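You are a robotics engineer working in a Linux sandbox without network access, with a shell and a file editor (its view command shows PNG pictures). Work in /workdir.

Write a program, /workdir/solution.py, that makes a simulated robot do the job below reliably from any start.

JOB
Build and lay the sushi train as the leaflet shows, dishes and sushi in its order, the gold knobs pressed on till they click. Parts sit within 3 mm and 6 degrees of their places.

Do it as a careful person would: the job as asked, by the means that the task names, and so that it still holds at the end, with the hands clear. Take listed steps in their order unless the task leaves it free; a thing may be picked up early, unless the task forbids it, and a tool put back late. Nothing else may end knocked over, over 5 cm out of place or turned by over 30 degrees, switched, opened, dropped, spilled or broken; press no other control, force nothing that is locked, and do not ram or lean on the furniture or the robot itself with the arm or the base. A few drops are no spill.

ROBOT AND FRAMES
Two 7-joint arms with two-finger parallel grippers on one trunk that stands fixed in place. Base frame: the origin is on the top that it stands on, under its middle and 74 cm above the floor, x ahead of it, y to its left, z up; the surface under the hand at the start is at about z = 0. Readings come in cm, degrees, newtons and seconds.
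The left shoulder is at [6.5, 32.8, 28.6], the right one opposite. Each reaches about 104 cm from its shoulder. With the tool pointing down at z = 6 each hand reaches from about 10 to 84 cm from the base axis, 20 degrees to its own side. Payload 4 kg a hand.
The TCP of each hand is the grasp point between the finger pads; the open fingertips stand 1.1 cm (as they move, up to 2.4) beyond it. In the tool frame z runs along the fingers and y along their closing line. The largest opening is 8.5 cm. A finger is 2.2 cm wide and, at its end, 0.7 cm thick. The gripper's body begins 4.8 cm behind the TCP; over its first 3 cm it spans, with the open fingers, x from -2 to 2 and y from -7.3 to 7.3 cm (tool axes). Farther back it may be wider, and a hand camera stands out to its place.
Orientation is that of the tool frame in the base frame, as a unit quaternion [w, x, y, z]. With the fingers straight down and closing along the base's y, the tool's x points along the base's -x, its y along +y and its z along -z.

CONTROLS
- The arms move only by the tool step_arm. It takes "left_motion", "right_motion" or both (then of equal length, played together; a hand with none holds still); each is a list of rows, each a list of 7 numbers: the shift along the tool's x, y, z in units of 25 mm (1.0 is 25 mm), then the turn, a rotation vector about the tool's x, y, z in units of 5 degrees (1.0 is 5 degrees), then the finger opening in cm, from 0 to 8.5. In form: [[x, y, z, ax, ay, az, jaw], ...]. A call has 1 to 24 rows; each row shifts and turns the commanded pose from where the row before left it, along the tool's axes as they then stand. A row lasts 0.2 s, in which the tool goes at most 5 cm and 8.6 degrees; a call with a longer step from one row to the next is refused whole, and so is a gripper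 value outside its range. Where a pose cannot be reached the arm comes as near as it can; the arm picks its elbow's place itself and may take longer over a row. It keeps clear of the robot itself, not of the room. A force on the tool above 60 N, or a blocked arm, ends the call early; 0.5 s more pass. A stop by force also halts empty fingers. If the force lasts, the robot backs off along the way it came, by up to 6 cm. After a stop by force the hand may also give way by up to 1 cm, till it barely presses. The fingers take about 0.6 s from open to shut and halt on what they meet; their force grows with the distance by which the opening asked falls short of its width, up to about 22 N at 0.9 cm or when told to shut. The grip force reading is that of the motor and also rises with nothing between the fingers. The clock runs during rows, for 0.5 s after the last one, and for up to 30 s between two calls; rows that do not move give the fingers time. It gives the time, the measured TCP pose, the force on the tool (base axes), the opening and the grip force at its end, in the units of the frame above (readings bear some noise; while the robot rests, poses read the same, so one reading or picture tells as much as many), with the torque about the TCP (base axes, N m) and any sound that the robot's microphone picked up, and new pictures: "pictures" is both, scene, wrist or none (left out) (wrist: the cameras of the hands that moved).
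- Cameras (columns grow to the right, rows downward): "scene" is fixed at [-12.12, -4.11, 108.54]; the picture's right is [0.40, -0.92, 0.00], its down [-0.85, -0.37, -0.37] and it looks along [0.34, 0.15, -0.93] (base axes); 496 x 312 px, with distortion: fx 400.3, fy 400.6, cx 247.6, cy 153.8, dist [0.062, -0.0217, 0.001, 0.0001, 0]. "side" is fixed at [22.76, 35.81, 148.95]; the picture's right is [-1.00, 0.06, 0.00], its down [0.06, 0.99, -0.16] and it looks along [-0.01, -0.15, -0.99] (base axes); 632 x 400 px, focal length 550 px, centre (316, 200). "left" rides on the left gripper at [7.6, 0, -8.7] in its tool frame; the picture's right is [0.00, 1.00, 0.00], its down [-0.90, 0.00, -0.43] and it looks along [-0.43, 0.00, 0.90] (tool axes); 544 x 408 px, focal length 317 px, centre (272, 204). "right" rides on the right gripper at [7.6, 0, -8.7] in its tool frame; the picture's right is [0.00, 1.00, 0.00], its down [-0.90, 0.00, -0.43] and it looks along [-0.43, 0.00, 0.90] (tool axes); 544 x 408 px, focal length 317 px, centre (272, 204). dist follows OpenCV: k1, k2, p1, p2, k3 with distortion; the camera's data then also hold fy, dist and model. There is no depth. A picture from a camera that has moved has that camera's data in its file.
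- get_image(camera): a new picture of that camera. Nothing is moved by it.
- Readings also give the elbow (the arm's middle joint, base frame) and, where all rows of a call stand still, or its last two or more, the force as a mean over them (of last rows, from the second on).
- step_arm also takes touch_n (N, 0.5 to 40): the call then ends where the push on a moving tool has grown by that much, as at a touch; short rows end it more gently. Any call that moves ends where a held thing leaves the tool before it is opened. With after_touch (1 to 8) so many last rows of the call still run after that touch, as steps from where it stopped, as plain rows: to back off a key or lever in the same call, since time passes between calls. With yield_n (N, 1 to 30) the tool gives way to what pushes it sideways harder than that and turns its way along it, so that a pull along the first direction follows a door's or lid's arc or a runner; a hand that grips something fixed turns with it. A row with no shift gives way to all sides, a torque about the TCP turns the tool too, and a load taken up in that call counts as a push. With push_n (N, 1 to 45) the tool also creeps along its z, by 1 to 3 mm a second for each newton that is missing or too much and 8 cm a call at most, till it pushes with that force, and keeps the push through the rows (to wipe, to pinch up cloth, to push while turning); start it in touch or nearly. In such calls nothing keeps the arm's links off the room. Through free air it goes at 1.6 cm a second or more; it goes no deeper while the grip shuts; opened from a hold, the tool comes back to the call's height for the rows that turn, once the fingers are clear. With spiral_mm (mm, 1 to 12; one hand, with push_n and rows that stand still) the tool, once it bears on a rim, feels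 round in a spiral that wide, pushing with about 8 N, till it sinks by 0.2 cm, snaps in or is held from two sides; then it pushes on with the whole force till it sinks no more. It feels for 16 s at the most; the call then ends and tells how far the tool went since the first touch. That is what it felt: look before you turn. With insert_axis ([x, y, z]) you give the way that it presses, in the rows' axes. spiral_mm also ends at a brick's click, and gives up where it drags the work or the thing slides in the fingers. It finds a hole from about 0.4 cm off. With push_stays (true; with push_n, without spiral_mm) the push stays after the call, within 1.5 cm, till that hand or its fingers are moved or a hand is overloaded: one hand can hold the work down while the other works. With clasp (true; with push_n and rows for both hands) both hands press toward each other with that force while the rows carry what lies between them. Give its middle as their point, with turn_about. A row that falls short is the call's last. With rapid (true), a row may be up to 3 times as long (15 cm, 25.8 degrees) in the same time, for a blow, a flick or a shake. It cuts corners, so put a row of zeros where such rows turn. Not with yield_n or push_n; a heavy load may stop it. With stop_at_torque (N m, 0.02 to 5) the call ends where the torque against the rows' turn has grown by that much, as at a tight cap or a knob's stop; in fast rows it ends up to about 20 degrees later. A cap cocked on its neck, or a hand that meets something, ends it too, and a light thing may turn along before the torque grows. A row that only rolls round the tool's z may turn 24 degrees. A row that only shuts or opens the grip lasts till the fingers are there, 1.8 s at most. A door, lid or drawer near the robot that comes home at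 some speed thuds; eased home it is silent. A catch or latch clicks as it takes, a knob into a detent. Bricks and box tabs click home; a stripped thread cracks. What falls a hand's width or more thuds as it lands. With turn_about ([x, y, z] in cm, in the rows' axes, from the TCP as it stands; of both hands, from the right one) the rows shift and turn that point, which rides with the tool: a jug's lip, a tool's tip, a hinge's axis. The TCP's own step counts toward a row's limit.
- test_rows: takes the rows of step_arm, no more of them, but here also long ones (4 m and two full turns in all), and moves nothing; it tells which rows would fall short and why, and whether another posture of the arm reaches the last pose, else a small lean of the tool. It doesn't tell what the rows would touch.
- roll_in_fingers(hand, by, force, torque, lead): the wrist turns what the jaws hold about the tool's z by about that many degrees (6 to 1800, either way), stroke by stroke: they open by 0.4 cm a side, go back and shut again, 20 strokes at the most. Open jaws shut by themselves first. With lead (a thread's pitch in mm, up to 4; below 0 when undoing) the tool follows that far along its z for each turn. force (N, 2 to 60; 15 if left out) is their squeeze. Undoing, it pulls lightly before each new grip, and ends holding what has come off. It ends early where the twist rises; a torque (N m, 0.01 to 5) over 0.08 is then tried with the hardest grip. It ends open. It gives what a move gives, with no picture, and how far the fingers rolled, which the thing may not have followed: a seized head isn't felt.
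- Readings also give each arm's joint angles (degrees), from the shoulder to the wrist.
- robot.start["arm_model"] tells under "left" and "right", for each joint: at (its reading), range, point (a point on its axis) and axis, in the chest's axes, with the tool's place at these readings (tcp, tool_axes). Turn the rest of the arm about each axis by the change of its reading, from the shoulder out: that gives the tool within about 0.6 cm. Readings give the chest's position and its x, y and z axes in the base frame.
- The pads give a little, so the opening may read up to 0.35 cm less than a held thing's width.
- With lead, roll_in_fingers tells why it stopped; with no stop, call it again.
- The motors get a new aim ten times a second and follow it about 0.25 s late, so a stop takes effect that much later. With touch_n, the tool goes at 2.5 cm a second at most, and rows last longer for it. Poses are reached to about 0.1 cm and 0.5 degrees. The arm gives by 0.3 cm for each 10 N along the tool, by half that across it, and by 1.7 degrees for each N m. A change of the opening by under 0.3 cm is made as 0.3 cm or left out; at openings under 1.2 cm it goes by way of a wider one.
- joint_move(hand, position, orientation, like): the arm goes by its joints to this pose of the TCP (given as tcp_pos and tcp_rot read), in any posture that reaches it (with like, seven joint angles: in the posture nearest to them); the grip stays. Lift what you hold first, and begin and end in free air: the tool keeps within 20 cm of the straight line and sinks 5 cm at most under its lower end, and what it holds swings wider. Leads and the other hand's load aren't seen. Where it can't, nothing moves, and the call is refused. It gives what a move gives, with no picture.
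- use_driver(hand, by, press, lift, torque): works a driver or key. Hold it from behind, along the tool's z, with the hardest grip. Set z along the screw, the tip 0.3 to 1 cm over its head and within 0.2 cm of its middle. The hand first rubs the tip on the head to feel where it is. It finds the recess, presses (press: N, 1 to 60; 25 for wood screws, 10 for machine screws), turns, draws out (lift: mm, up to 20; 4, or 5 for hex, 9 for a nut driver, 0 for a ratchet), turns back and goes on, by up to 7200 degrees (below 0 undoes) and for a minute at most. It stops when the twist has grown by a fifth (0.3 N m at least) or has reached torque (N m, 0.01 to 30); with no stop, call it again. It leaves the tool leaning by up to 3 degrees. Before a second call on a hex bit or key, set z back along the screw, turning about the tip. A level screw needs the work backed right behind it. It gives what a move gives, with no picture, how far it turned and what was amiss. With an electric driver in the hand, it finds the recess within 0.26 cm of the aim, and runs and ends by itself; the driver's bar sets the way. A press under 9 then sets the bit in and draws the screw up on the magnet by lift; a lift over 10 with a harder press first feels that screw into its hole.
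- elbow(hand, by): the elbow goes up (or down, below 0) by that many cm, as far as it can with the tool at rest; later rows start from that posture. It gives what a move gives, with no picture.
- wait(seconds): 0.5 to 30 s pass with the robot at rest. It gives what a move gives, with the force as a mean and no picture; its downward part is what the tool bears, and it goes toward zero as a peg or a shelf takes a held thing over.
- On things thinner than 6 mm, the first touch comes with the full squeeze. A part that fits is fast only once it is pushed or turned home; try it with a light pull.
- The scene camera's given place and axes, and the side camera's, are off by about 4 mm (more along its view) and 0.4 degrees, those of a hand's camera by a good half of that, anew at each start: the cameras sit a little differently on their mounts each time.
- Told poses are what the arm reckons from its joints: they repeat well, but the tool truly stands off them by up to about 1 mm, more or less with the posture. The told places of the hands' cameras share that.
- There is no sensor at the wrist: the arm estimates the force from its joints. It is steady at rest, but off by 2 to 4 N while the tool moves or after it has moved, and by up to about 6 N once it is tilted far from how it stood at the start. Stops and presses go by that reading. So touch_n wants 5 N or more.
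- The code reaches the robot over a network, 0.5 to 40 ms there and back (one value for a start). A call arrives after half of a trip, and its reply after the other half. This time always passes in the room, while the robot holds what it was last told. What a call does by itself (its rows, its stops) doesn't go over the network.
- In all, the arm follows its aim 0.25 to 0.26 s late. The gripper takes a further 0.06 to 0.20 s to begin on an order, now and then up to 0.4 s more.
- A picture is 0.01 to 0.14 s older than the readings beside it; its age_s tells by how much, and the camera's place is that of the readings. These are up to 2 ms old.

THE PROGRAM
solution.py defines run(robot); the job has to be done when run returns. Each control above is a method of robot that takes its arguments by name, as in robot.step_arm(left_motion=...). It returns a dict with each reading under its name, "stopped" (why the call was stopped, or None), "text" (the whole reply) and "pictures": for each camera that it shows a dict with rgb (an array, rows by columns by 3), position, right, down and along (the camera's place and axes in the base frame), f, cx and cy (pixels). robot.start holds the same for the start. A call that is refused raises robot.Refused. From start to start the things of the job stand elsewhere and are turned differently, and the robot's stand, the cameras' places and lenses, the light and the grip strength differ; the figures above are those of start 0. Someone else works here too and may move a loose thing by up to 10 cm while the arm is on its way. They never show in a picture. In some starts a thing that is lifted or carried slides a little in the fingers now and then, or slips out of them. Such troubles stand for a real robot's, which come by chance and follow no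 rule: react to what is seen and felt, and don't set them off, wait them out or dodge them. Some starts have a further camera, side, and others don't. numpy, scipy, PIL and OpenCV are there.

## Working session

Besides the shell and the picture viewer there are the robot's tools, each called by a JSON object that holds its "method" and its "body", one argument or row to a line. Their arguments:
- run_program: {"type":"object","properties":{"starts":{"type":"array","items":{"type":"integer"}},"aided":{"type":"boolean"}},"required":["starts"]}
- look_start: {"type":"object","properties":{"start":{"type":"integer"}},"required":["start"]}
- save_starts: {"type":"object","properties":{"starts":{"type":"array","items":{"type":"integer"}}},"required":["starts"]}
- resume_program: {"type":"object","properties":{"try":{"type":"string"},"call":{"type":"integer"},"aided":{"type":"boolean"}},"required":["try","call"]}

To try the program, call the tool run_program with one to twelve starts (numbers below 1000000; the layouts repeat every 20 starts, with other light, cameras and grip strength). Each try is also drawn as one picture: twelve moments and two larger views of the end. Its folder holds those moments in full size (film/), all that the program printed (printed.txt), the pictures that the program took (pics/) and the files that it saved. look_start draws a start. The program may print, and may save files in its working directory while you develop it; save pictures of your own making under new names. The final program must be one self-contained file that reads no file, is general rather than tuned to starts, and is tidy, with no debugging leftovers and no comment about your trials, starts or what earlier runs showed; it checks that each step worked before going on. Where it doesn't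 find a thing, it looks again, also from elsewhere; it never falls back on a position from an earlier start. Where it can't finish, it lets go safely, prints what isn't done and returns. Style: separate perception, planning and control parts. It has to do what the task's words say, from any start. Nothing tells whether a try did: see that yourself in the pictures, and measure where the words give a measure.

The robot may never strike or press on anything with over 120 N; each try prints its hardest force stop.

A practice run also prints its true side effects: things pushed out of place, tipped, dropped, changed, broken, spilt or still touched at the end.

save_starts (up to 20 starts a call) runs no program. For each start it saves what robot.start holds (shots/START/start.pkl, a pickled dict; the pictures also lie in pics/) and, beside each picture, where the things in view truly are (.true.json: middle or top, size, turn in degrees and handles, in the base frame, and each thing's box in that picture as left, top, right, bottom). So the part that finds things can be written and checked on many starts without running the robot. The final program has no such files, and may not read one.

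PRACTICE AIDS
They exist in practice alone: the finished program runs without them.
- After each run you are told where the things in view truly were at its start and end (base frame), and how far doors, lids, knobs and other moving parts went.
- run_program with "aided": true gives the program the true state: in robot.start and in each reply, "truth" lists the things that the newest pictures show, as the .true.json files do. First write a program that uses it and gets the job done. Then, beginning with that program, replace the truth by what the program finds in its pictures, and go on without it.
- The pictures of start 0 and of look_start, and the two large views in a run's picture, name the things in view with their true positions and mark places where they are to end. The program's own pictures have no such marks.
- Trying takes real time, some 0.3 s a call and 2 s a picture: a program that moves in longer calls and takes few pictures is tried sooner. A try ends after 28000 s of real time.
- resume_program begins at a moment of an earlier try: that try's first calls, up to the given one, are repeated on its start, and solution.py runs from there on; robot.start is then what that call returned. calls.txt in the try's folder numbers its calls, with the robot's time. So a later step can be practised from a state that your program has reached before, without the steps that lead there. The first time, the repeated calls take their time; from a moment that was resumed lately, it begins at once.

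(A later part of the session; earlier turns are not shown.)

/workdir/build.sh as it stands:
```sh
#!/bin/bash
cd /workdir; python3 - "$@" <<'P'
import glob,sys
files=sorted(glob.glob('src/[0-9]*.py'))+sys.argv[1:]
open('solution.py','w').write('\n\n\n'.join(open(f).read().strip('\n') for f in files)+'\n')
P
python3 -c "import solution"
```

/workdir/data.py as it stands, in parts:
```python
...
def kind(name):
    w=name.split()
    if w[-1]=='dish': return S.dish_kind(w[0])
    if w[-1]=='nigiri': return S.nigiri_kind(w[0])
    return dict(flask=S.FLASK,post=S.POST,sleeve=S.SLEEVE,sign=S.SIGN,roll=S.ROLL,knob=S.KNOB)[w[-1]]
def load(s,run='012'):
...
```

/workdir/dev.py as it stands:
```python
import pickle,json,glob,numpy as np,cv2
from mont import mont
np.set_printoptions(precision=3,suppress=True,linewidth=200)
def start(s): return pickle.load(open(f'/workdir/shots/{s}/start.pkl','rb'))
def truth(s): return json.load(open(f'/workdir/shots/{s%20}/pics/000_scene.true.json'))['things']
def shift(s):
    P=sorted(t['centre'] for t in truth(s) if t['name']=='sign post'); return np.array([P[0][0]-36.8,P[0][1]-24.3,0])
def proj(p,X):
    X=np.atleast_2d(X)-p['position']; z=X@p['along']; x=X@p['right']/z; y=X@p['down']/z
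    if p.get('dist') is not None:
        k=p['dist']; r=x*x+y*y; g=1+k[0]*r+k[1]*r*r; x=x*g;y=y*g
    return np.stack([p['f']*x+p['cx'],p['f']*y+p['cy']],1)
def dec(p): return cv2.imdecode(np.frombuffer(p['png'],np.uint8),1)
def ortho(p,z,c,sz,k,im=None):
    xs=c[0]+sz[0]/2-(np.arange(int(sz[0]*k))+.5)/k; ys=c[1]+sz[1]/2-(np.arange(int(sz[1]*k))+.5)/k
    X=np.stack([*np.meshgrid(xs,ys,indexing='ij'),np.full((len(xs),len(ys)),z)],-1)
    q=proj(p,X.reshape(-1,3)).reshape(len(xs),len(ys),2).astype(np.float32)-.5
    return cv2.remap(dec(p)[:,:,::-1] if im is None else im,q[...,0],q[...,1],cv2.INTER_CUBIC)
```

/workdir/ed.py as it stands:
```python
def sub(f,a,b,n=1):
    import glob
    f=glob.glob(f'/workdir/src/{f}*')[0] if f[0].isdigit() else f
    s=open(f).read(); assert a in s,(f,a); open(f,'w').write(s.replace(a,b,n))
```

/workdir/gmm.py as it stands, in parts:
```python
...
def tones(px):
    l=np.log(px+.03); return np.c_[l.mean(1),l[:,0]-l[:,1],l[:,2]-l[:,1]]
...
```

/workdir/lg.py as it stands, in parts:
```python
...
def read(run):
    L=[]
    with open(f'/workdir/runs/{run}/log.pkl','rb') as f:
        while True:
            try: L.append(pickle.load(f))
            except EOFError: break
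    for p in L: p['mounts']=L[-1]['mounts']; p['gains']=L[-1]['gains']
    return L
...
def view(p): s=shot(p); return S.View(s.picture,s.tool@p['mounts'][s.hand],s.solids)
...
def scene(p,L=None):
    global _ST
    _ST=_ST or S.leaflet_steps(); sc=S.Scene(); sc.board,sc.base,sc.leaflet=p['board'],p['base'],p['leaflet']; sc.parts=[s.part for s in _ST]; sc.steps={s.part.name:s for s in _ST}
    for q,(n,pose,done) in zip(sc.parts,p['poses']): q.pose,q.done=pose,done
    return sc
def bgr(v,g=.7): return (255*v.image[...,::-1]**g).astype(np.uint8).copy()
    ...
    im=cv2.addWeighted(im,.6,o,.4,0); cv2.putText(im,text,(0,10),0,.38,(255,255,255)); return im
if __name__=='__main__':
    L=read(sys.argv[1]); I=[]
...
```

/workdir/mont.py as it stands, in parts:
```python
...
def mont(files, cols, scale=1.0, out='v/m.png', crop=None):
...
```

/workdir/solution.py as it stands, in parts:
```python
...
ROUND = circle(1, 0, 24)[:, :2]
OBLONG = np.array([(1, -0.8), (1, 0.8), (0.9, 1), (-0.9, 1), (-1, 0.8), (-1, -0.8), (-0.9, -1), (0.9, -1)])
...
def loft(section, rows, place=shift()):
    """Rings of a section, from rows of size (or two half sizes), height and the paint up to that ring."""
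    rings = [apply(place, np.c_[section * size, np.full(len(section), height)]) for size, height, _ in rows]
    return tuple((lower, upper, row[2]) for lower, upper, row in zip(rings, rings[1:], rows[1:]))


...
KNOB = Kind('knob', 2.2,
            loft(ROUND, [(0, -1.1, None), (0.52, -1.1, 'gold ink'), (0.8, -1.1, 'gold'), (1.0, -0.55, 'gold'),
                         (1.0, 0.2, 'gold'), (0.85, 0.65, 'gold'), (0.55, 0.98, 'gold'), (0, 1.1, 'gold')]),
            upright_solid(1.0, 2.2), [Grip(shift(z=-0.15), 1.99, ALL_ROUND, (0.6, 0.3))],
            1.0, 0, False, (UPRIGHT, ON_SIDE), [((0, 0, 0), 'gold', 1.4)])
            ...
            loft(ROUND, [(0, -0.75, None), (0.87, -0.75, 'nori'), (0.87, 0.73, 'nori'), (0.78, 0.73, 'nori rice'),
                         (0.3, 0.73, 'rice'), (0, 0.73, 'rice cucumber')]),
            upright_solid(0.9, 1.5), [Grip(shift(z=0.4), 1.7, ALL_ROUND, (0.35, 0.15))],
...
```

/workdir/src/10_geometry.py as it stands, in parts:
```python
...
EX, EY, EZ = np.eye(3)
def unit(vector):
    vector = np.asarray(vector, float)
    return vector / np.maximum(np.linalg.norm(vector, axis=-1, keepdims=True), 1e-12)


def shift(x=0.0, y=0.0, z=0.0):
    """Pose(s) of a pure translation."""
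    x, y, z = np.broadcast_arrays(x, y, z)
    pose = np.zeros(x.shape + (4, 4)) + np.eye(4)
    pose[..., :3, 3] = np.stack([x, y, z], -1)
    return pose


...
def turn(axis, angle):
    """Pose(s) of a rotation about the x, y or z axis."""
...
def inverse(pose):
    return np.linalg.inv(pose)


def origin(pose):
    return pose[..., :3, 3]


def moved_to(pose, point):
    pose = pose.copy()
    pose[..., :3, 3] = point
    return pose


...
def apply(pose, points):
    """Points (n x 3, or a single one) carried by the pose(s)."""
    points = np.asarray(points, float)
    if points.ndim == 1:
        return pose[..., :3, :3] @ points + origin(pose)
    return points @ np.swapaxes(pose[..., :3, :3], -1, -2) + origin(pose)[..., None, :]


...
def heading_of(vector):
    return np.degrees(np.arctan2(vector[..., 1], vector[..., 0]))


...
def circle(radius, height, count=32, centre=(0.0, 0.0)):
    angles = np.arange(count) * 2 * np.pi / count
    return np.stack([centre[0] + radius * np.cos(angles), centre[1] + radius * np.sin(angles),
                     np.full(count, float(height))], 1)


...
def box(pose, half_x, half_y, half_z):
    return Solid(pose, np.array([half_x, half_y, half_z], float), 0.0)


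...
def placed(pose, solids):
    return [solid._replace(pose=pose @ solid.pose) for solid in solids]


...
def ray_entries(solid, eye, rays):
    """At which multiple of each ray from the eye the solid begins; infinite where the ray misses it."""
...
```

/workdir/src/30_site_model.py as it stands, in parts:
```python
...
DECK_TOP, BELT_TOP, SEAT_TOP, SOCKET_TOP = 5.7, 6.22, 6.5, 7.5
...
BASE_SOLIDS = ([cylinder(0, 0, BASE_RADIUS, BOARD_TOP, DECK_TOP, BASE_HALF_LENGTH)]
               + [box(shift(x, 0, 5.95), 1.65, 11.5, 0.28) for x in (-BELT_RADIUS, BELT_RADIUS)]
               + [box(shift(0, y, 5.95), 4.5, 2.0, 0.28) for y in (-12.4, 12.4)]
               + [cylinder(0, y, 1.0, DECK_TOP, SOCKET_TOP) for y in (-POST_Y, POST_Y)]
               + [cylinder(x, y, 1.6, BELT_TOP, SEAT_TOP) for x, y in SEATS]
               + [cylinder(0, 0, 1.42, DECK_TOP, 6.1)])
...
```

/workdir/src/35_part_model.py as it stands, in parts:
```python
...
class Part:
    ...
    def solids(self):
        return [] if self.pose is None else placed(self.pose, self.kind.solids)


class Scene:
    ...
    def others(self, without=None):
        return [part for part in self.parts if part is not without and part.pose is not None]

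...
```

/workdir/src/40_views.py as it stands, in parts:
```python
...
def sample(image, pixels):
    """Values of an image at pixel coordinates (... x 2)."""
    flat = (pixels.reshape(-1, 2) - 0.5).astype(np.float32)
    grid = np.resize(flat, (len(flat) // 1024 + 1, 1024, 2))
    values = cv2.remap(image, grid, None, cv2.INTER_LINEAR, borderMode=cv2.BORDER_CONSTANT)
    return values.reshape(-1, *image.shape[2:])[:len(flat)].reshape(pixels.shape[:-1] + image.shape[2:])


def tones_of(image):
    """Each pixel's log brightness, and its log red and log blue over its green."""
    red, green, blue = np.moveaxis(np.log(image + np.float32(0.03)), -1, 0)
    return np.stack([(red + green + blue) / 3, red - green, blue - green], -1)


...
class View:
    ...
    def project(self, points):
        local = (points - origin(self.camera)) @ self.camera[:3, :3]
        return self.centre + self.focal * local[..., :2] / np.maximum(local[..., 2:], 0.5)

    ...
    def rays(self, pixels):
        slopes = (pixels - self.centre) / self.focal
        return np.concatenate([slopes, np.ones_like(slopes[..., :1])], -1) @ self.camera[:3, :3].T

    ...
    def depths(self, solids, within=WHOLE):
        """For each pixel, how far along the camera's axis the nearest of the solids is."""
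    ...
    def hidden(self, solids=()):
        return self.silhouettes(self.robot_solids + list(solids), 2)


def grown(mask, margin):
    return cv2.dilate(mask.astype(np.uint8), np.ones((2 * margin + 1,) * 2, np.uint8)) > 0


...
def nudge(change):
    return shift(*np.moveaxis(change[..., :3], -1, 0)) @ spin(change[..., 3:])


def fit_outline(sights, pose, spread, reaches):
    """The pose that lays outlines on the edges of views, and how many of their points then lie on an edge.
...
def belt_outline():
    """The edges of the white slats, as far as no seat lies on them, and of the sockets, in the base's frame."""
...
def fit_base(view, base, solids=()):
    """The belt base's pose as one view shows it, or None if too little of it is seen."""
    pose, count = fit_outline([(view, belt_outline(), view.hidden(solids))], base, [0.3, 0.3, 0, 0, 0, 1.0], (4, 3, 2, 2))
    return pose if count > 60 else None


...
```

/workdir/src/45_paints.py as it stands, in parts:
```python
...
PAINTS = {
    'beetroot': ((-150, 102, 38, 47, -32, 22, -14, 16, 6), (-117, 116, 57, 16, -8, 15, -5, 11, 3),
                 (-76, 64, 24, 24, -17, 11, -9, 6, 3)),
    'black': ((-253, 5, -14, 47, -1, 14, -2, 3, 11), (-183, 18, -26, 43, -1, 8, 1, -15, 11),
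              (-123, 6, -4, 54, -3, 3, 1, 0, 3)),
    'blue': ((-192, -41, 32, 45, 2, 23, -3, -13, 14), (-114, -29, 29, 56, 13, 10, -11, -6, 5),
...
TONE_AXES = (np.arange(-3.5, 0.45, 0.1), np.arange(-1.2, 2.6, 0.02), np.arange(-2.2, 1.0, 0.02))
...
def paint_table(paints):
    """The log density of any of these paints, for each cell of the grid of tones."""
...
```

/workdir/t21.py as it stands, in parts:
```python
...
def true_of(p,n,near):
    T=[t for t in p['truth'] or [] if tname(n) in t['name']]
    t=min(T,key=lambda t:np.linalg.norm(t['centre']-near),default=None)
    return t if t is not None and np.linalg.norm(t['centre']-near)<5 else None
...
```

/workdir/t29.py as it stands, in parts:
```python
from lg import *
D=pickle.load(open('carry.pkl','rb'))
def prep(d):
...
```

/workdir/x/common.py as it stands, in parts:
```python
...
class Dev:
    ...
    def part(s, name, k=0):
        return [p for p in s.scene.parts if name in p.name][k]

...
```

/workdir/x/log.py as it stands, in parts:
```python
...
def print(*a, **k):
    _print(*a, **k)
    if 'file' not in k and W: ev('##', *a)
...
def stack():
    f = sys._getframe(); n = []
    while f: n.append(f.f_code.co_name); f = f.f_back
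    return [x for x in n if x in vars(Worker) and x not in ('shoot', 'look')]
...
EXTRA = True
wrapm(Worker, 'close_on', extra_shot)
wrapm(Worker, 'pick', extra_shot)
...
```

```bash
cd /workdir && export OMP_NUM_THREADS=1 OPENBLAS_NUM_THREADS=1 && python3 - <<'E'
from ed import sub
# memory
sub('00','from functools import lru_cache','from functools import cached_property, lru_cache')
sub('40','''        self.layers = np.dstack([self.image.mean(-1), self.image[..., 2], tones_of(self.image)[..., 1:]])
        self.grid = self.rays(np.stack(np.meshgrid(*map(np.arange, self.size)), -1) + 0.5).astype(np.float32)
''','''
    @cached_property
    def layers(self):
        """Brightness, blue, and the two colour tones."""
        return np.dstack([self.image.mean(-1), self.image[..., 2], tones_of(self.image)[..., 1:]])
''')
sub('40','''                depths[window] = np.minimum(depths[window], ray_entries(solid, origin(self.camera), self.grid[window]))
''','''                rays = np.float32(self.rays(np.dstack(np.mgrid[window][::-1]) + 0.5))
                depths[window] = np.minimum(depths[window], ray_entries(solid, origin(self.camera), rays))
''')
sub('45','"""The log density of any of these paints, for each cell of the grid of tones."""','"""The log density of any of these paints, in sixteenths, for each cell of the grid of tones."""')
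sub('45','''    return np.log(density).ravel()
''','''    return np.rint(16 * np.log(density)).astype(np.int8).ravel()


def likeness(paints, cells):
    return paint_table(paints)[cells] / np.float32(16)
''')
sub('45',"np.ravel_multi_index(steps, [len(axis) for axis in TONE_AXES], 'clip')","np.int32(np.ravel_multi_index(steps, [len(axis) for axis in TONE_AXES], 'clip'))")
sub('45',"paint_table(' '.join(PAINTS))[self.cells] - 4.5","likeness(' '.join(PAINTS), self.cells) - 4.5")
sub('45',"paint_table(paints)[cells[zone]] - rarity","likeness(paints, cells[zone]) - rarity")
sub('45',"paint_table(paint)[cells] - background","likeness(paint, cells) - background")
# base fit
sub('40','''    pose, count = fit_outline([(view, belt_outline(), view.hidden(solids))], base, [0.3, 0.3, 0, 0, 0, 1.0], (4, 3, 2, 2))
    return pose if count > 60 else None
''','''    sights = [(view, belt_outline(), view.hidden(solids))]
    pose, count = fit_outline(sights, base, [0.3, 0.3, 0.06, 0.13, 0.13, 0.5], (4, 3, 2, 2))
    return shift(*apply(pose, BELT_TOP * EZ)[:2]) @ turn('z', heading_of(pose[:3, 0])) if count > 80 else None
''')
sub('30','box(shift(38.2, 0, 111.5), 30, 150, 50)','box(shift(36, 0, 109.5), 30, 150, 50)')
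E
cat > src/52_contours.py <<'E'
# ======================================================================================
# Perception: contours of parts
# ======================================================================================

Tracing = namedtuple('Tracing', 'change fit plain seen')
Tracing.__doc__ = """change: the shifts and turns that lay a contour best on a picture's edges; fit: how well it then
lies on them, up to 1; plain: the same without the change; seen: the share of the contour that is in sight."""


def contour(part, eye):
    """Short pieces (n x 2 x 3) of the silhouette and the rims that a part shows to an eye in its own frame."""
    edges, previous = [], None
    for lower, upper, paint in part.kind.lofts:
        if len(lower) > 2:
            ahead, above = np.roll(lower, -1, 0), np.roll(upper, -1, 0)
            normals = unit(np.cross(above - lower, upper - ahead))
            front = ((eye - lower) * normals).sum(1) > 0
            edges.append(np.stack([lower, upper], 1)[front != np.roll(front, 1)])
            if previous and previous[0] is lower:
                sharp = ((normals * previous[2]).sum(1) < 0.7) | (paint != previous[1])
                edges.append(np.stack([lower, ahead], 1)[(front != previous[3]) | (front & sharp)])
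            previous = upper, paint, normals, front
        elif paint == 'ink card':
            edges.append(np.stack([lower, upper])[np.tile(lower[0, 2] * eye[2] > 0, 2)])
    lines = [np.linspace(*edge, 2 + int(np.linalg.norm(edge[1] - edge[0]) / 0.15)) for edge in np.concatenate(edges)]
    return np.concatenate([np.stack([line[:-1], line[1:]], 1) for line in lines])


def edge_field(view):
    """For each pixel, the direction of its edge as a vector of twice its angle; a clear edge has a length near 1."""
    across, down = (cv2.Sobel(np.sqrt(view.image), -1, *way, scale=1 / 8) for way in ((1, 0), (0, 1)))
    field = np.dstack([(down ** 2 - across ** 2).sum(-1), -2 * (across * down).sum(-1)])
    strength = np.sqrt((across ** 2 + down ** 2).sum(-1))
    nearby = cv2.dilate(strength, np.ones((5, 5)))
    return field / (nearby ** 2 + 0.012 ** 2)[..., None]


def trace(view, part, pose, axes, reach, hidden):
    """Lay a part's contour on a view's edges, by shifts along and turns about the axes, each within its reach."""
    axes = moved_to(axes, origin(pose))
    pieces = contour(part, apply(inverse(pose), origin(view.camera)))
    starts, ends = (view.project(apply(pose, pieces[:, k])) for k in (0, 1))
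    lengths, angles = np.linalg.norm(ends - starts, axis=1), 2 * np.radians(heading_of(ends - starts))
    weights = lengths * (sample(np.float32(~hidden), (starts + ends) / 2) > 0.99)
    ways = np.c_[np.cos(angles), np.sin(angles)] * weights[:, None] / (weights.sum() + 10)
    field, points = edge_field(view) * ~hidden[..., None], apply(inverse(axes) @ pose, pieces.mean(1))

    def fits(changes):
        return (sample(field, view.project(apply(axes @ nudge(changes), points))) * ways).sum((1, 2))

    grid = np.array(list(product(*(np.linspace(-1, 1, 19 if k < 3 else 7) * r if r else [0] for k, r in enumerate(reach)))))
    change = np.zeros(6)
    for scale in (1, 0.15):
        changes = change + scale * grid
        scores = fits(changes)
        change = changes[scores.argmax()]
    return Tracing(change, scores.max(), fits(np.zeros((1, 6)))[0], weights.sum() / lengths.sum())
E
./build.sh; cat > t35.py <<'E'
from lg import *
import collections
D=pickle.load(open('carry.pkl','rb')); R=collections.defaultdict(list); I=[]; t0=time.time()
def draw(v,part,pose,text,half=56):
    c=v.project(S.origin(pose)).astype(int); k=1.5; im=cv2.resize(cv2.getRectSubPix(bgr(v),(2*half,2*half),(c[0]-.5,c[1]-.5)),None,fx=k,fy=k,interpolation=cv2.INTER_CUBIC)
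    for q in v.project(S.apply(pose,S.contour(part,S.apply(S.inverse(pose),S.origin(v.camera))).mean(1))): cv2.circle(im,tuple(np.int32(((q-c+half)*k-.5)*8)),5,(255,0,255),-1,cv2.LINE_AA,3)
    cv2.putText(im,text,(0,10),0,.38,(255,255,255)); return im
if __name__=='__main__':
  for d in D:
    p=d['q']; sc=scene(p); s=sc.steps[p['step']]; v=view(p); b=S.fit_base(v,sc.base,[x for q in sc.others() for x in q.solids()])
    if b is None: print('nobase',d['run'],d['k']); b=sc.base
    g=b@s.place; near=v.depths([x for q in sc.others(s.part) for x in q.solids()]+S.placed(b,S.BASE_SOLIDS[:0]))<v.depths(S.placed(g,[S.box(S.shift(),s.part.radius+1,s.part.radius+1,s.part.kind.height/2)]))
    hid=v.hidden()|S.grown(near,2)
    t=S.trace(v,s.part,g,b,[.6,.6,0,0,0,9*(s.part.kind.name=='nigiri')],hid)
    e=t.change[:2]-d['final'][:2]; A=(b[:3,:2].T@p['tool'][:3,:2]); key=s.part.kind.name if s.part.kind.name!='dish' else p['step']
    n=S.trace(v,s.part,b@S.shift(*(-S.origin(s.place)[:2]*[2,0]+[0,0] if abs(s.place[0,3])>1 else [4.,0]))@s.place,b,[.6,.6,0,0,0,9*(s.part.kind.name=='nigiri')],hid)
    R[key].append(np.r_[e@A,t.change[5]-d['final'][3],t.fit,t.seen,n.fit])
    if d['run'] in sys.argv: I.append(draw(v,s.part,S.shift(*t.change[:3])@g@S.turn('z',t.change[5]),f"{t.fit:.2f} {t.seen:.1f} {e.round(2)}"))
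  for k,r in R.items(): r=np.array(r); print(f'{k:11}',len(r),r.mean(0).round(2),r.std(0)[:3].round(2),'max',np.abs(r[:,:2]).max(0).round(2),'fit min',r[:,3].min().round(2),'neg max',r[:,5].max().round(2))
  print(time.time()-t0)
  if I: mont(I,8,1)
E
python3 t35.py 014_start20 014_start26
```

```text
flask       9 [0.09 0.03 0.   0.3  1.   0.11] [0.04 0.04 0.  ] max [0.13 0.08] fit min 0.25 neg max 0.15
post        18 [0.01 0.01 0.   0.4  1.   0.08] [0.04 0.04 0.  ] max [0.07 0.11] fit min 0.35 neg max 0.18
sleeve      18 [0.03 0.01 0.   0.4  0.62 0.11] [0.03 0.06 0.  ] max [0.08 0.16] fit min 0.25 neg max 0.23
sign        8 [0.11 0.01 0.   0.25 0.74 0.19] [0.07 0.06 0.  ] max [0.24 0.12] fit min 0.2 neg max 0.2
knob        4 [ 0.12 -0.    0.    0.35  1.    0.18] [0.07 0.05 0.  ] max [0.22 0.08] fit min 0.29 neg max 0.22
red dish    8 [0.   0.04 0.   0.42 1.   0.14] [0.02 0.08 0.  ] max [0.04 0.15] fit min 0.35 neg max 0.19
blue dish   8 [-0.03 -0.01  0.    0.41  1.    0.05] [0.07 0.06 0.  ] max [0.13 0.09] fit min 0.35 neg max 0.22
white dish  8 [ 0.02 -0.01  0.    0.46  0.99  0.13] [0.05 0.03 0.  ] max [0.11 0.07] fit min 0.38 neg max 0.28
green dish  8 [-0.01  0.04  0.    0.33  0.97  0.03] [0.15 0.05 0.  ] max [0.36 0.13] fit min 0.27 neg max 0.18
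black dish  8 [ 0.01 -0.01  0.    0.36  1.    0.17] [0.06 0.05 0.  ] max [0.12 0.08] fit min 0.31 neg max 0.21
nigiri      22 [-0.02  0.02 -0.72  0.42  0.95  0.03] [0.18 0.17 2.08] max [0.8  0.78] fit min 0.0 neg max 0.1
roll        6 [-0.    0.01  0.    0.44  1.    0.  ] [0.05 0.02 0.  ] max [0.09 0.04] fit min 0.4 neg max 0.02
15.845808267593384
```

View /workdir/v/m.png

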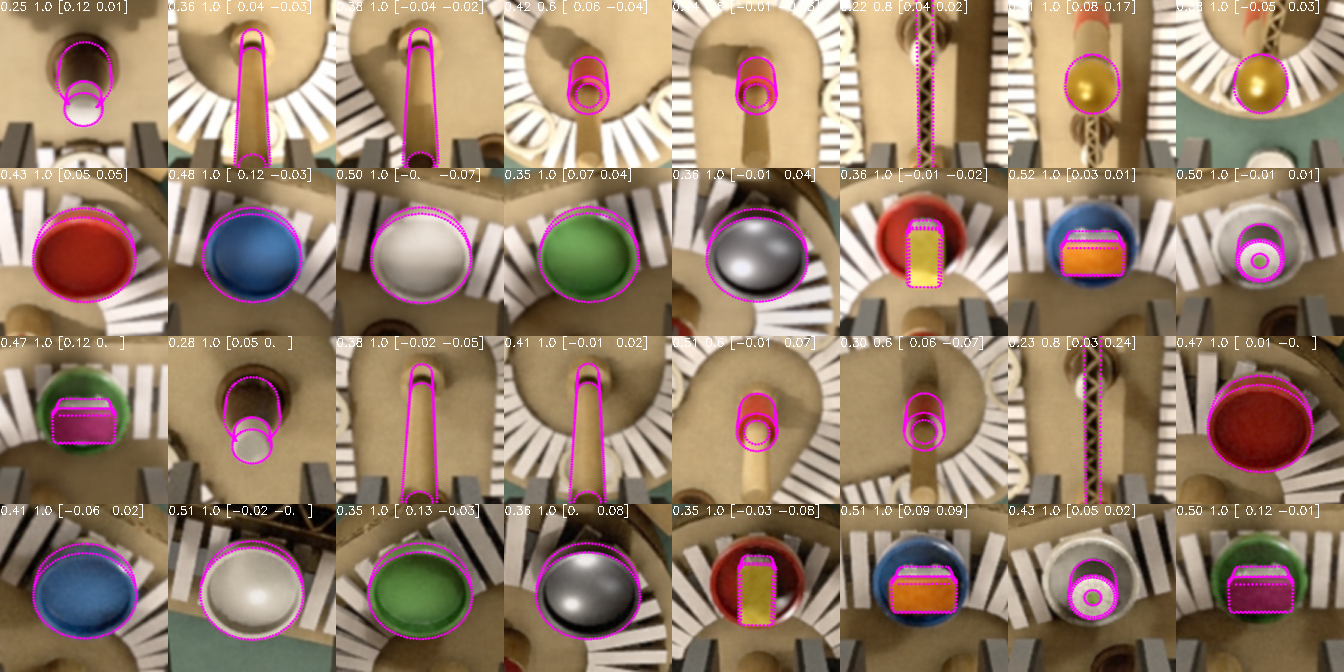

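```bash
cd /workdir && export OMP_NUM_THREADS=1 OPENBLAS_NUM_THREADS=1 && python3 - <<'E'
s=open('t35.py').read()
s=s.replace("if d['run'] in sys.argv:","if d['run'] in sys.argv or (sys.argv[1:]==['bad'] and (np.abs(e).max()>.11 and('dish' in p['step'] or 'sushi' in p['step']) or abs(t.change[5]-d['final'][3])>2.5)):").replace("k=1.5;","k=2.2;").replace("mont(I,8,1)","mont(I,5,1)").replace("{e.round(2)}\"","{e.round(2)} {t.change[5]:.0f}\"")
open('t35.py','w').write(s)
E
python3 t35.py bad >/dev/null
```

```text
(no output)
```

View /workdir/v/m.png

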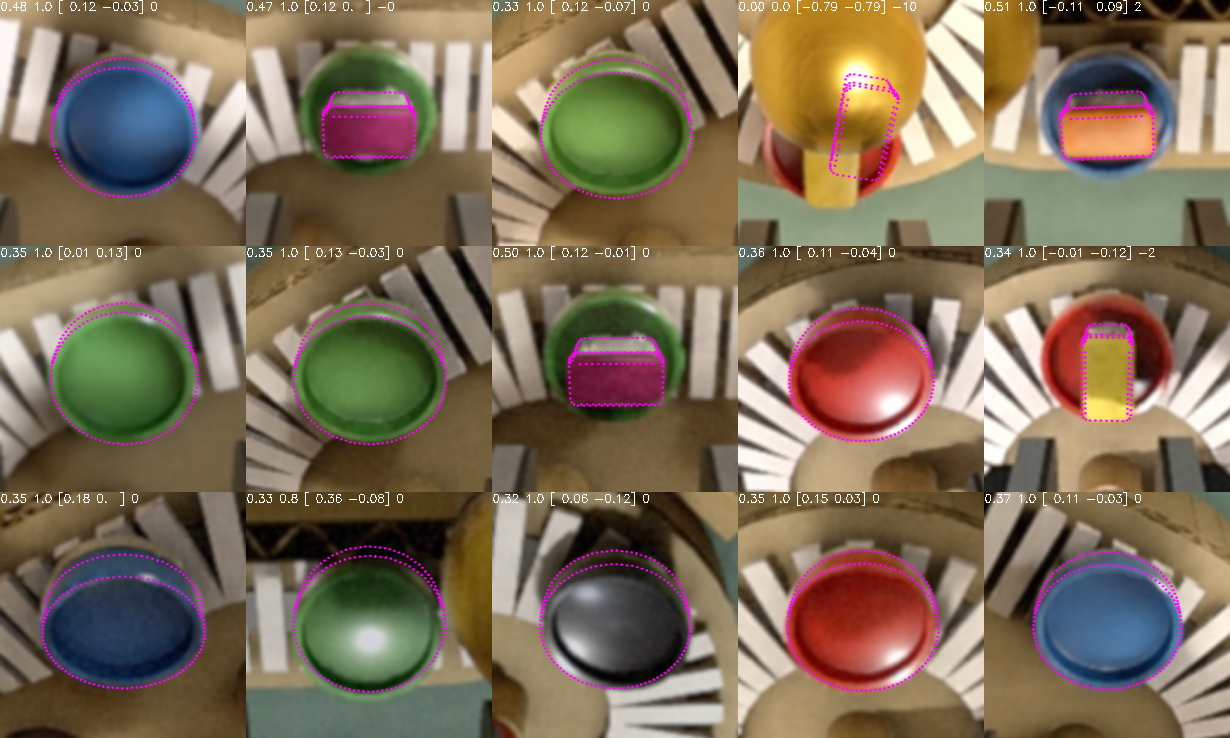

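```bash
cd /workdir && export OMP_NUM_THREADS=1 OPENBLAS_NUM_THREADS=1 && python3 - <<'E'
from ed import sub
sub('52','''                sharp = ((normals * previous[2]).sum(1) < 0.7) | (paint != previous[1])
''','''                bends = (normals * previous[2]).sum(1)
                sharp = (bends < 0.7) | (bends > 0.9999) | (paint != previous[1])
''')
E
./build.sh; cat > t36.py <<'E'
"""tune lofts for the contour fit"""
from t35 import *
from solution import loft,ROUND,OBLONG
from scipy.optimize import minimize
M={'dish':(lambda a:loft(ROUND,[(0,-.65,None),(1.08,-.65,'red'),(a[0],a[1],'red'),(a[2],a[3],'red'),(a[4],a[3],'red'),(0,a[3],'red')]),[1.78,-.05,1.8,.63,1.6]),
 'nigiri':(lambda a:loft(OBLONG,[(0,-.8,None),((a[0],a[1]),-.8,'rice'),((a[2],a[3]),a[4],'rice'),((a[5],a[6]),a[4],'egg'),((a[5],a[6]),a[7],'egg'),(0,a[7],'egg')]),[1,.56,1.08,.62,.32,1.15,.64,.77]),
 'flask':(lambda a:loft(ROUND,[(0,-1.8,None),(a[0],-1.8,'soy'),(a[1],a[2],'soy'),(a[3],a[4],'soy'),(a[5],a[6],'cap'),(0,a[6],'cap')]),[.99,.99,-.15,.6,.92,.62,1.8]),
 'knob':(lambda a:loft(ROUND,[(0,-1.1,None),(a[0],-1.1,'gold'),(1,a[1],'gold'),(1,a[2],'gold'),(a[3],.65,'gold'),(a[4],.98,'gold'),(0,1.1,'gold')]),[.8,-.55,.2,.85,.55]),
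 'roll':(lambda a:loft(ROUND,[(0,-.75,None),(a[0],-.75,'nori'),(a[0],a[1],'nori'),(a[2],a[1],'rice'),(0,a[1],'cucumber')]),[.87,.73,.3])}
for name in sys.argv[1:]:
    C=[]
    for d in D:
        for p,held in((d['q'],0),(d['p'],1)):
            sc=scene(p); s=sc.steps[p['step']]
            if s.part.kind.name!=name: continue
            v=view(p)
            if held:
                if d['held'] is None: continue
                g=p['tool']@p['held'][2]; ax=p['tool']
            else:
                b=S.fit_base(v,sc.base,[x for q in sc.others() for x in q.solids()]); g=b@s.place; ax=S.moved_to(p['tool'],0); g=S.shift(*d['final'][:3]*[1,1,0])@g
            if not held and name=='nigiri' and d['run'] in() : continue
            hid=v.hidden(); F=S.edge_field(v)*~hid[...,None]; v.image=None; v.__dict__.pop('layers',None); C.append((v,F,np.float32(~hid),g,held))
    class P: pass
    G=np.array([(x,y,0) for x in np.arange(-.12,.13,.03) for y in np.arange(-.12,.13,.03)])
    def score(a,show=False):
        P.kind=S.KNOB._replace(lofts=M[name][0](a)); T=[]
        for v,F,ok,g,held in C[::1+len(C)//45]:
            pc=S.contour(P,S.apply(S.inverse(g),S.origin(v.camera))); st,en=(v.project(S.apply(g,pc[:,k])) for k in(0,1)); l=np.linalg.norm(en-st,axis=1); an=2*np.radians(S.heading_of(en-st)); w=l*(S.sample(ok,(st+en)/2)>.99)
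            f=(S.sample(F,v.project(S.apply(g,pc.mean(1))+G[:,None]))*np.c_[np.cos(an),np.sin(an)]*w[:,None]).sum((1,2))/(w.sum()+10); T.append((f.max(),G[f.argmax()]@S.unit(v.camera[:3,1]*[1,1,0]),held))
        T=np.array(T)
        if show: print(name,np.round(a,2),[(T[T[:,2]==h].mean(0)[:2].round(3),T[T[:,2]==h,1].std().round(3)) for h in (0,1) if (T[:,2]==h).any()])
        return -T[:,0].mean()
    a=np.array(M[name][1],float); score(a,1); best=score(a)
    for st in(.08,.04,.04,.02,.02):
        for k in range(len(a)):
            for sg in(1,-1):
                b=a.copy(); b[k]+=sg*st; f=score(b)
                if f<best-.001: a,best=b,f; break
    score(a,1)
E
time python3 t36.py dish nigiri flask knob roll
```

```text
dish [ 1.78 -0.05  1.8   0.63  1.6 ] [(array([ 0.409, -0.015]), np.float64(0.052))]
dish [ 1.8  -0.13  1.8   0.63  1.58] [(array([ 0.418, -0.008]), np.float64(0.058))]
nigiri [1.   0.56 1.08 0.62 0.32 1.15 0.64 0.77] [(array([0.431, 0.046]), np.float64(0.049)), (array([0.383, 0.059]), np.float64(0.046))]
nigiri [0.96 0.52 1.14 0.64 0.44 1.15 0.64 0.77] [(array([0.453, 0.019]), np.float64(0.046)), (array([0.437, 0.012]), np.float64(0.041))]
flask [ 0.99  0.99 -0.15  0.6   0.92  0.62  1.8 ] [(array([ 0.293, -0.093]), np.float64(0.03)), (array([ 0.268, -0.02 ]), np.float64(0.079))]
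flask [ 1.07  0.87 -0.23  0.62  0.96  0.62  1.76] [(array([ 0.365, -0.085]), np.float64(0.042)), (array([ 0.292, -0.034]), np.float64(0.061))]
knob [ 0.8  -0.55  0.2   0.85  0.55] [(array([ 0.326, -0.093]), np.float64(0.036)), (array([ 0.341, -0.003]), np.float64(0.077))]
knob [ 0.68 -0.51  0.04  0.83  0.57] [(array([ 0.352, -0.057]), np.float64(0.044)), (array([ 0.464, -0.033]), np.float64(0.055))]
roll [0.87 0.73 0.3 ] [(array([0.506, 0.01 ]), np.float64(0.053)), (array([0.331, 0.047]), np.float64(0.02))]
roll [0.85 0.81 0.24] [(array([ 0.563, -0.025]), np.float64(0.051)), (array([ 0.409, -0.001]), np.float64(0.028))]
real	0m25.556s
user	0m22.404s
sys	0m0.587s
```

```bash
cd /workdir && export OMP_NUM_THREADS=1 OPENBLAS_NUM_THREADS=1 && cat t9.py | head -40; python3 - <<'E'
from ed import sub
sub('35','''    rows = [(0, -0.65, None), (1.08, -0.65, paint), (1.78, -0.05, paint), (1.8, 0.63, paint), (0, 0.63, paint)]
''','''    rows = [(0, -0.65, None), (1.08, -0.65, paint), (1.79, -0.1, paint), (1.8, 0.63, paint), (1.58, 0.63, paint),
            (0, 0.63, paint)]
''')
sub('35','''    rows = [(0, -0.8, None), ((1.0, 0.56), -0.8, 'rice'), ((1.08, 0.62), 0.32, 'rice'),
            ((1.15, 0.64), 0.32, paint), ((1.15, 0.64), 0.7, paint), ((1.05, 0.55), 0.8, paint), (0, 0.8, paint)]
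''','''    rows = [(0, -0.8, None), ((0.98, 0.54), -0.8, 'rice'), ((1.13, 0.63), 0.4, 'rice'), ((1.14, 0.63), 0.78, paint),
            (0, 0.78, paint)]
''')
sub('35',"(0.8, -1.1, 'gold'), (1.0, -0.55, 'gold'),\n                         (1.0, 0.2, 'gold'), (0.85, 0.65, 'gold')","(0.72, -1.1, 'gold'), (1.0, -0.52, 'gold'),\n                         (1.0, 0.1, 'gold'), (0.84, 0.65, 'gold')")
sub('35',"""(0.87, -0.75, 'nori'), (0.87, 0.73, 'nori'), (0.78, 0.73, 'nori rice'),
                         (0.3, 0.73, 'rice'), (0, 0.73, 'rice cucumber')""","""(0.86, -0.75, 'nori'), (0.86, 0.77, 'nori'), (0.79, 0.77, 'nori rice'),
                         (0.26, 0.77, 'rice'), (0, 0.77, 'rice cucumber')""")
E
./build.sh; cat > t37.py <<'E'
"""in-hand tracing on all held shots"""
from t35 import *
from t21 import true_of
import glob
R=collections.defaultdict(list); I=[]
for dd in sorted(glob.glob(f'runs/{sys.argv[1]}*')):
  for k,p in enumerate(read(dd[5:])):
    if not p['held'] or p['tag'][0]!='carry': continue
    sc=scene(p); part=sc.steps[p['held'][0]].part; v=view(p); g=p['tool']@p['held'][2]; hid=v.hidden()
    t=S.trace(v,part,g,p['tool'],[.8,0,.8,0,15 if part.radius<3 else 6,0],hid); u=S.trace(v,part,g,p['tool'],[.8,0,0,0,0,0],hid)
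    los=S.unit(S.origin(p['held'][2])-S.origin(S.CAMERA_MOUNT)); across=t.change[0]*los[2]-t.change[2]*los[0]; along=t.change[:3]@los
    tr=true_of(p,p['held'][0],S.origin(g)); ex=np.nan if tr is None else ((tr['centre']-S.origin(g))@p['tool'][:3,:3])[0]
    R[part.kind.name].append([across,along,t.change[4],t.fit,t.plain,t.seen,u.change[0],u.fit,ex])
    if abs(u.change[0])>.2 or abs(across)>.25:
        ax=S.moved_to(p['tool'],S.origin(g)); I.append(draw(v,part,ax@S.nudge(u.change)@S.inverse(ax)@g,f"{dd[-2:]}#{k} {u.change[0]:.2f} {u.plain:.2f} {u.fit:.2f} {t.fit:.2f} {across:.2f}",56))
print('across along rot fit plain seen | x fit truex')
for k,r in R.items(): r=np.array(r); print(f'{k:7}',len(r),np.nanmean(r,0).round(2),np.nanstd(r,0).round(2),'min fit',r[:,7].min().round(2),'gain',(r[:,3]-r[:,7]).max().round(2))
if I: mont(I[:20],5,1)
E
time python3 t37.py 014
```

```text
"""Close-up test: start from the survey's result, inspect in the logged close-ups."""
from gt import *
def one(s):
    sc,V,W=setup(s); F=pickle.load(open(f'/tmp/found{s}.pkl','rb')); G=pickle.load(open(f'runs/012_start{s}/gt.pkl','rb')); out=[]; E=[]
    for p,f in zip(sc.parts,F): p.pose=f
    for p in sc.parts:
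        if p.pose is None: continue
        k=min((k for k,q in enumerate(sc.parts) if q.name==p.name),key=lambda k:S.distance(G[k],p.pose)); g=G[k]; t=sc.parts[k].t
        C=[v for v in V if v.tag==p.name and np.abs(v.project(S.origin(g))-[272,188]).max()<25]
        if not C: continue
        t0=time.time(); m=S.inspect_part(p,[S.Sight(v,v.gains,sc) for v in C],sc); d=S.origin(m.pose)-S.origin(g); c=m.pose[:3,2]@g[:3,2]
        a=np.degrees(np.arccos(np.clip(abs(c) if p.kind.flips else c,-1,1))); y=np.degrees(np.arccos(min(1,abs(m.pose[:3,0]@g[:3,0])))) if p.kind.period else 0
        E.append((p.kind.name,t['tilt']>0,*(S.origin(m.pose)-t['centre']),a,y,time.time()-t0))
        if np.linalg.norm(d)>.17 or a>5 or y>4 or m.quality<.4: out.append(f"{p.name} n{len(C)} q{m.quality:.2f} d{d.round(2)} tilt{t['tilt']} a{a:.0f} y{y:.0f}")
    return f'{s} '+'; '.join(out),E
if __name__=='__main__':
    cv2.setNumThreads(0); A=[]
    with Pool(2) as P:
        for r,E in P.imap(one,[int(a) for a in sys.argv[1:]] or STARTS):
            A+=E
            if len(r)>3: print(r)
    for k in sorted({a[:2] for a in A}):
        X=np.array([a[2:] for a in A if a[:2]==k]); print(k,len(X),np.sqrt((X**2).mean(0)).round(2))
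across along rot fit plain seen | x fit truex
flask   11 [ 0.02  0.18  0.57  0.39  0.28  0.77  0.02  0.3  -0.05] [0.09 0.31 5.6  0.05 0.05 0.02 0.06 0.04 0.07] min fit 0.25 gain 0.15
post    18 [ 0.11  0.62 -1.77  0.49  0.34  0.29 -0.1   0.39 -0.06] [0.11 0.23 1.75 0.03 0.04 0.   0.09 0.04 0.05] min fit 0.33 gain 0.14
sleeve  22 [-0.01  0.21  0.25  0.54  0.41  0.61 -0.01  0.48 -0.  ] [0.05 0.33 1.24 0.07 0.1  0.04 0.04 0.06 0.08] min fit 0.4 gain 0.14
sign    9 [ 0.29  0.69 -3.86  0.33  0.23  0.48  0.01  0.25  0.01] [0.15 0.3  2.58 0.03 0.06 0.04 0.03 0.05 0.05] min fit 0.21 gain 0.11
knob    16 [-0.01  0.2   0.95  0.46  0.34  0.55  0.    0.42  0.06] [0.04 0.31 5.65 0.1  0.13 0.03 0.05 0.08 0.03] min fit 0.24 gain 0.14
dish    53 [-0.02  0.08 -1.16  0.42  0.3   0.79 -0.01  0.37 -0.01] [0.08 0.31 4.48 0.06 0.09 0.12 0.08 0.06 0.09] min fit 0.21 gain 0.22
nigiri  33 [-0.12  0.56 -1.7   0.48  0.26  0.54 -0.18  0.36  0.01] [0.33 0.39 6.86 0.11 0.14 0.14 0.35 0.1  0.08] min fit 0.18 gain 0.21
roll    7 [-0.01 -0.03 -0.75  0.34  0.3   0.54 -0.01  0.33 -0.01] [0.02 0.15 1.39 0.02 0.04 0.01 0.03 0.02 0.06] min fit 0.3 gain 0.03
real	0m20.952s
user	0m16.928s
sys	0m1.645s
```

View /workdir/v/m.png

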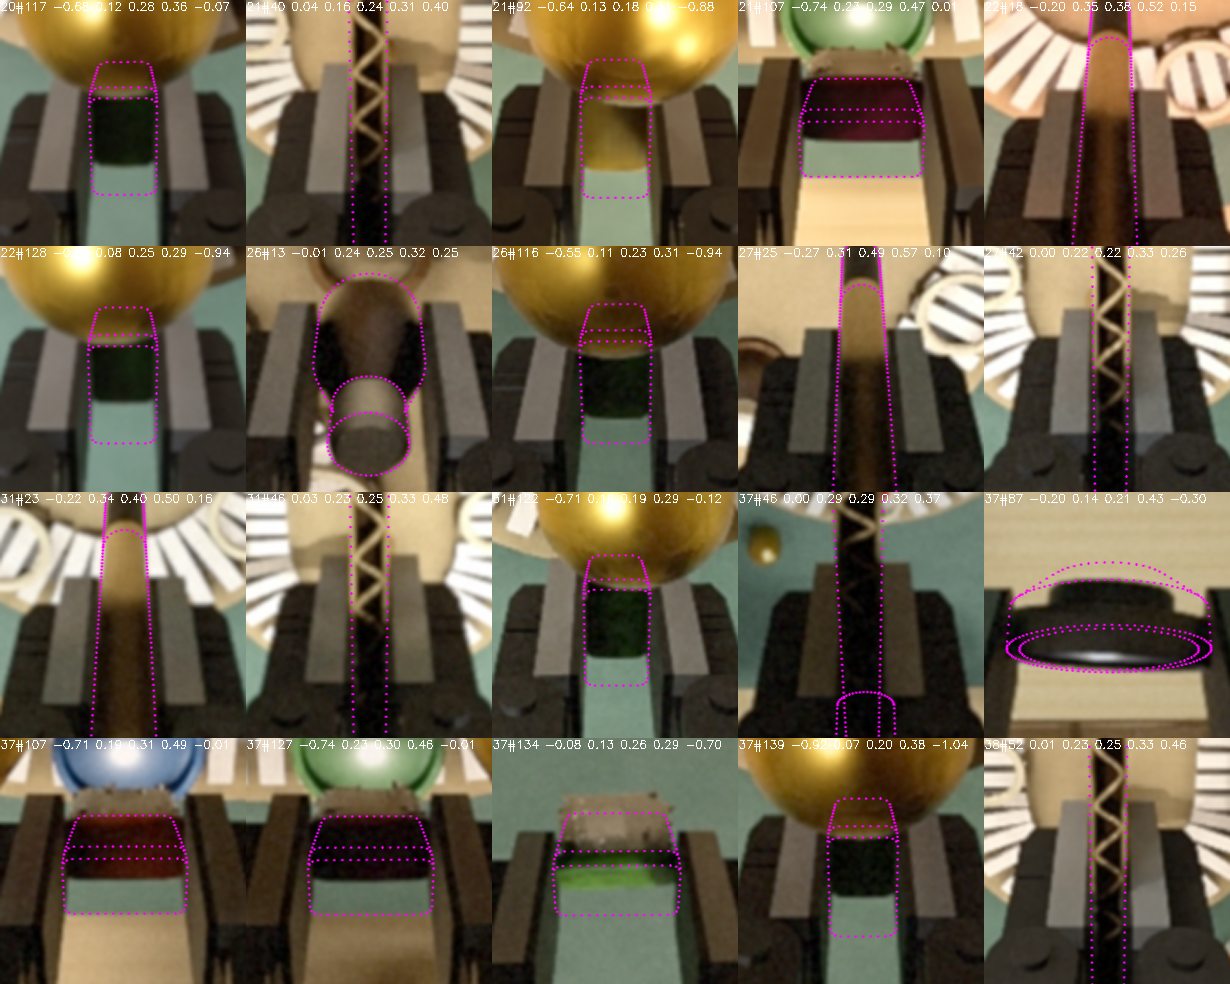

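```bash
cd /workdir && export OMP_NUM_THREADS=1 OPENBLAS_NUM_THREADS=1 && cat runs/014*/events.txt | grep "##" | sed 's/^ *[0-9.]* ## [a-z ]*: //' | cut -c1-70 | sort | uniq -c | sort -rn | head -20; cat t21.py | head -20; cat > t38.py <<'E'
"""differential in-hand check"""
from t35 import *
import glob
def slide(A,B,mask,n=22):
    a,b=S.edge_field(A),S.edge_field(B); r,c=np.nonzero(mask); r0=np.clip(r[None]+np.arange(-n,n+1)[:,None],0,a.shape[0]-1)
    x=a[r,c]; y=b[r0,c]; return (x*y).sum((1,2))/np.sqrt((x**2).sum()*(y**2).sum((1,2)))
R=collections.defaultdict(list); I=[]
for dd in sorted(glob.glob(f'runs/{sys.argv[1]}*')):
  for k,p in enumerate(read(dd[5:])):
    if not p['held']: continue
    if p['tag'][0]=='pick' and p['hand']==p['held'][1] and not prev['held'] or p['tag'][0]=='close_on': pass
    if p['tag'][0]=='carry': pass
    prev=p
E
python3 - <<'E'
import sys; sys.path.insert(0,'/workdir')
from lg import *
L=read('014_start20')
print([(k,p['tag'][:2],bool(p['held'])) for k,p in enumerate(L)][8:22])
E
```

```text
     22 the fingers missed the roll sushi
     11 no way to grasp the sign
      6 joint_move was refused: it found no way there; nothing moved
      2 the roll sushi could not be put in its place
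      2 roll sushi, beetroot sushi, cucumber sushi
      1 the soy flask is not where it was seen
      1 the sign could not be put in its place
      1 the roll sushi is a little off from where it was seen
      1 the roll sushi has slipped out of the fingers
      1 the right arm was stopped: stopped (right hand): the arm was blocked; 
      1 the right arm was stopped: stopped (right hand): the arm was blocked (
      1 the left knob is not where it was seen
      1 the fingers missed the black dish
      1 the cucumber sushi is a little off from where it was seen
      1 the black dish is not where it was seen
      1 sign, left knob, right knob, red dish, blue dish, white dish, green di
      1 1089.4 ## the sushi train is built and laid
      1  922.3 ## the sushi train is built and laid
      1  883.5 ## the sushi train is built and laid
      1  880.9 ## the sushi train is built and laid
from lg import *
import glob
def tname(n):
    w=n.split()
    return {'flask':'flask','post':'sign post','sleeve':'sleeve','sign':'sushi sign','knob':'knob','dish':w[0]+' footed','sushi':'roll' if w[0]=='roll' else w[0]}[w[-1]]
def true_of(p,n,near):
    T=[t for t in p['truth'] or [] if tname(n) in t['name']]
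    t=min(T,key=lambda t:np.linalg.norm(t['centre']-near),default=None)
    return t if t is not None and np.linalg.norm(t['centre']-near)<5 else None
if __name__=='__main__':
  for run in sys.argv[1:]:
    L=read(run); first=None; n=0; D=[]
    for k,p in enumerate(L):
        if not p['held'] or p['held'][1]!=p['hand']: first=None; continue
        pose=p['tool']@p['held'][2]; t=true_of(p,p['held'][0],S.origin(pose))
        if t is None: continue
        d=(t['centre']-S.origin(pose))@p['tool'][:3,:3]; tl=S.tilt_of(pose); dt=t['tilt']-(min(tl,180-tl) if 'sleeve' in p['held'][0] else tl); n+=1; D.append(d)
        if first is None: first=(d,dt)
        if np.abs(d-first[0]).max()>.2 or abs(abs(dt)-abs(first[1]))>3 or np.abs(d).max()>.3: print(run,k,p['tag'][0],p['held'][0],'d',d.round(2),'first',first[0].round(2),'tilt %.0f (%.0f first) of %.0f'%(dt,first[1],tl))
    print(run,n,np.mean(D,0).round(2),np.std(D,0).round(2))
[(8, ['survey', 'get_to_know_site'], False), (9, ['survey', 'get_to_know_site'], False), (10, ['pick', 'fit'], False), (11, ['pick', 'fit'], False), (12, ['pick', 'fit'], True), (13, ['fit'], True), (14, ['carry', 'fit'], True), (15, ['check_place'], False), (16, ['pick', 'fit'], False), (17, ['pick', 'fit'], True), (18, ['fit'], True), (19, ['carry', 'fit'], True), (20, ['check_place'], False), (21, ['pick', 'fit'], False)]
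```

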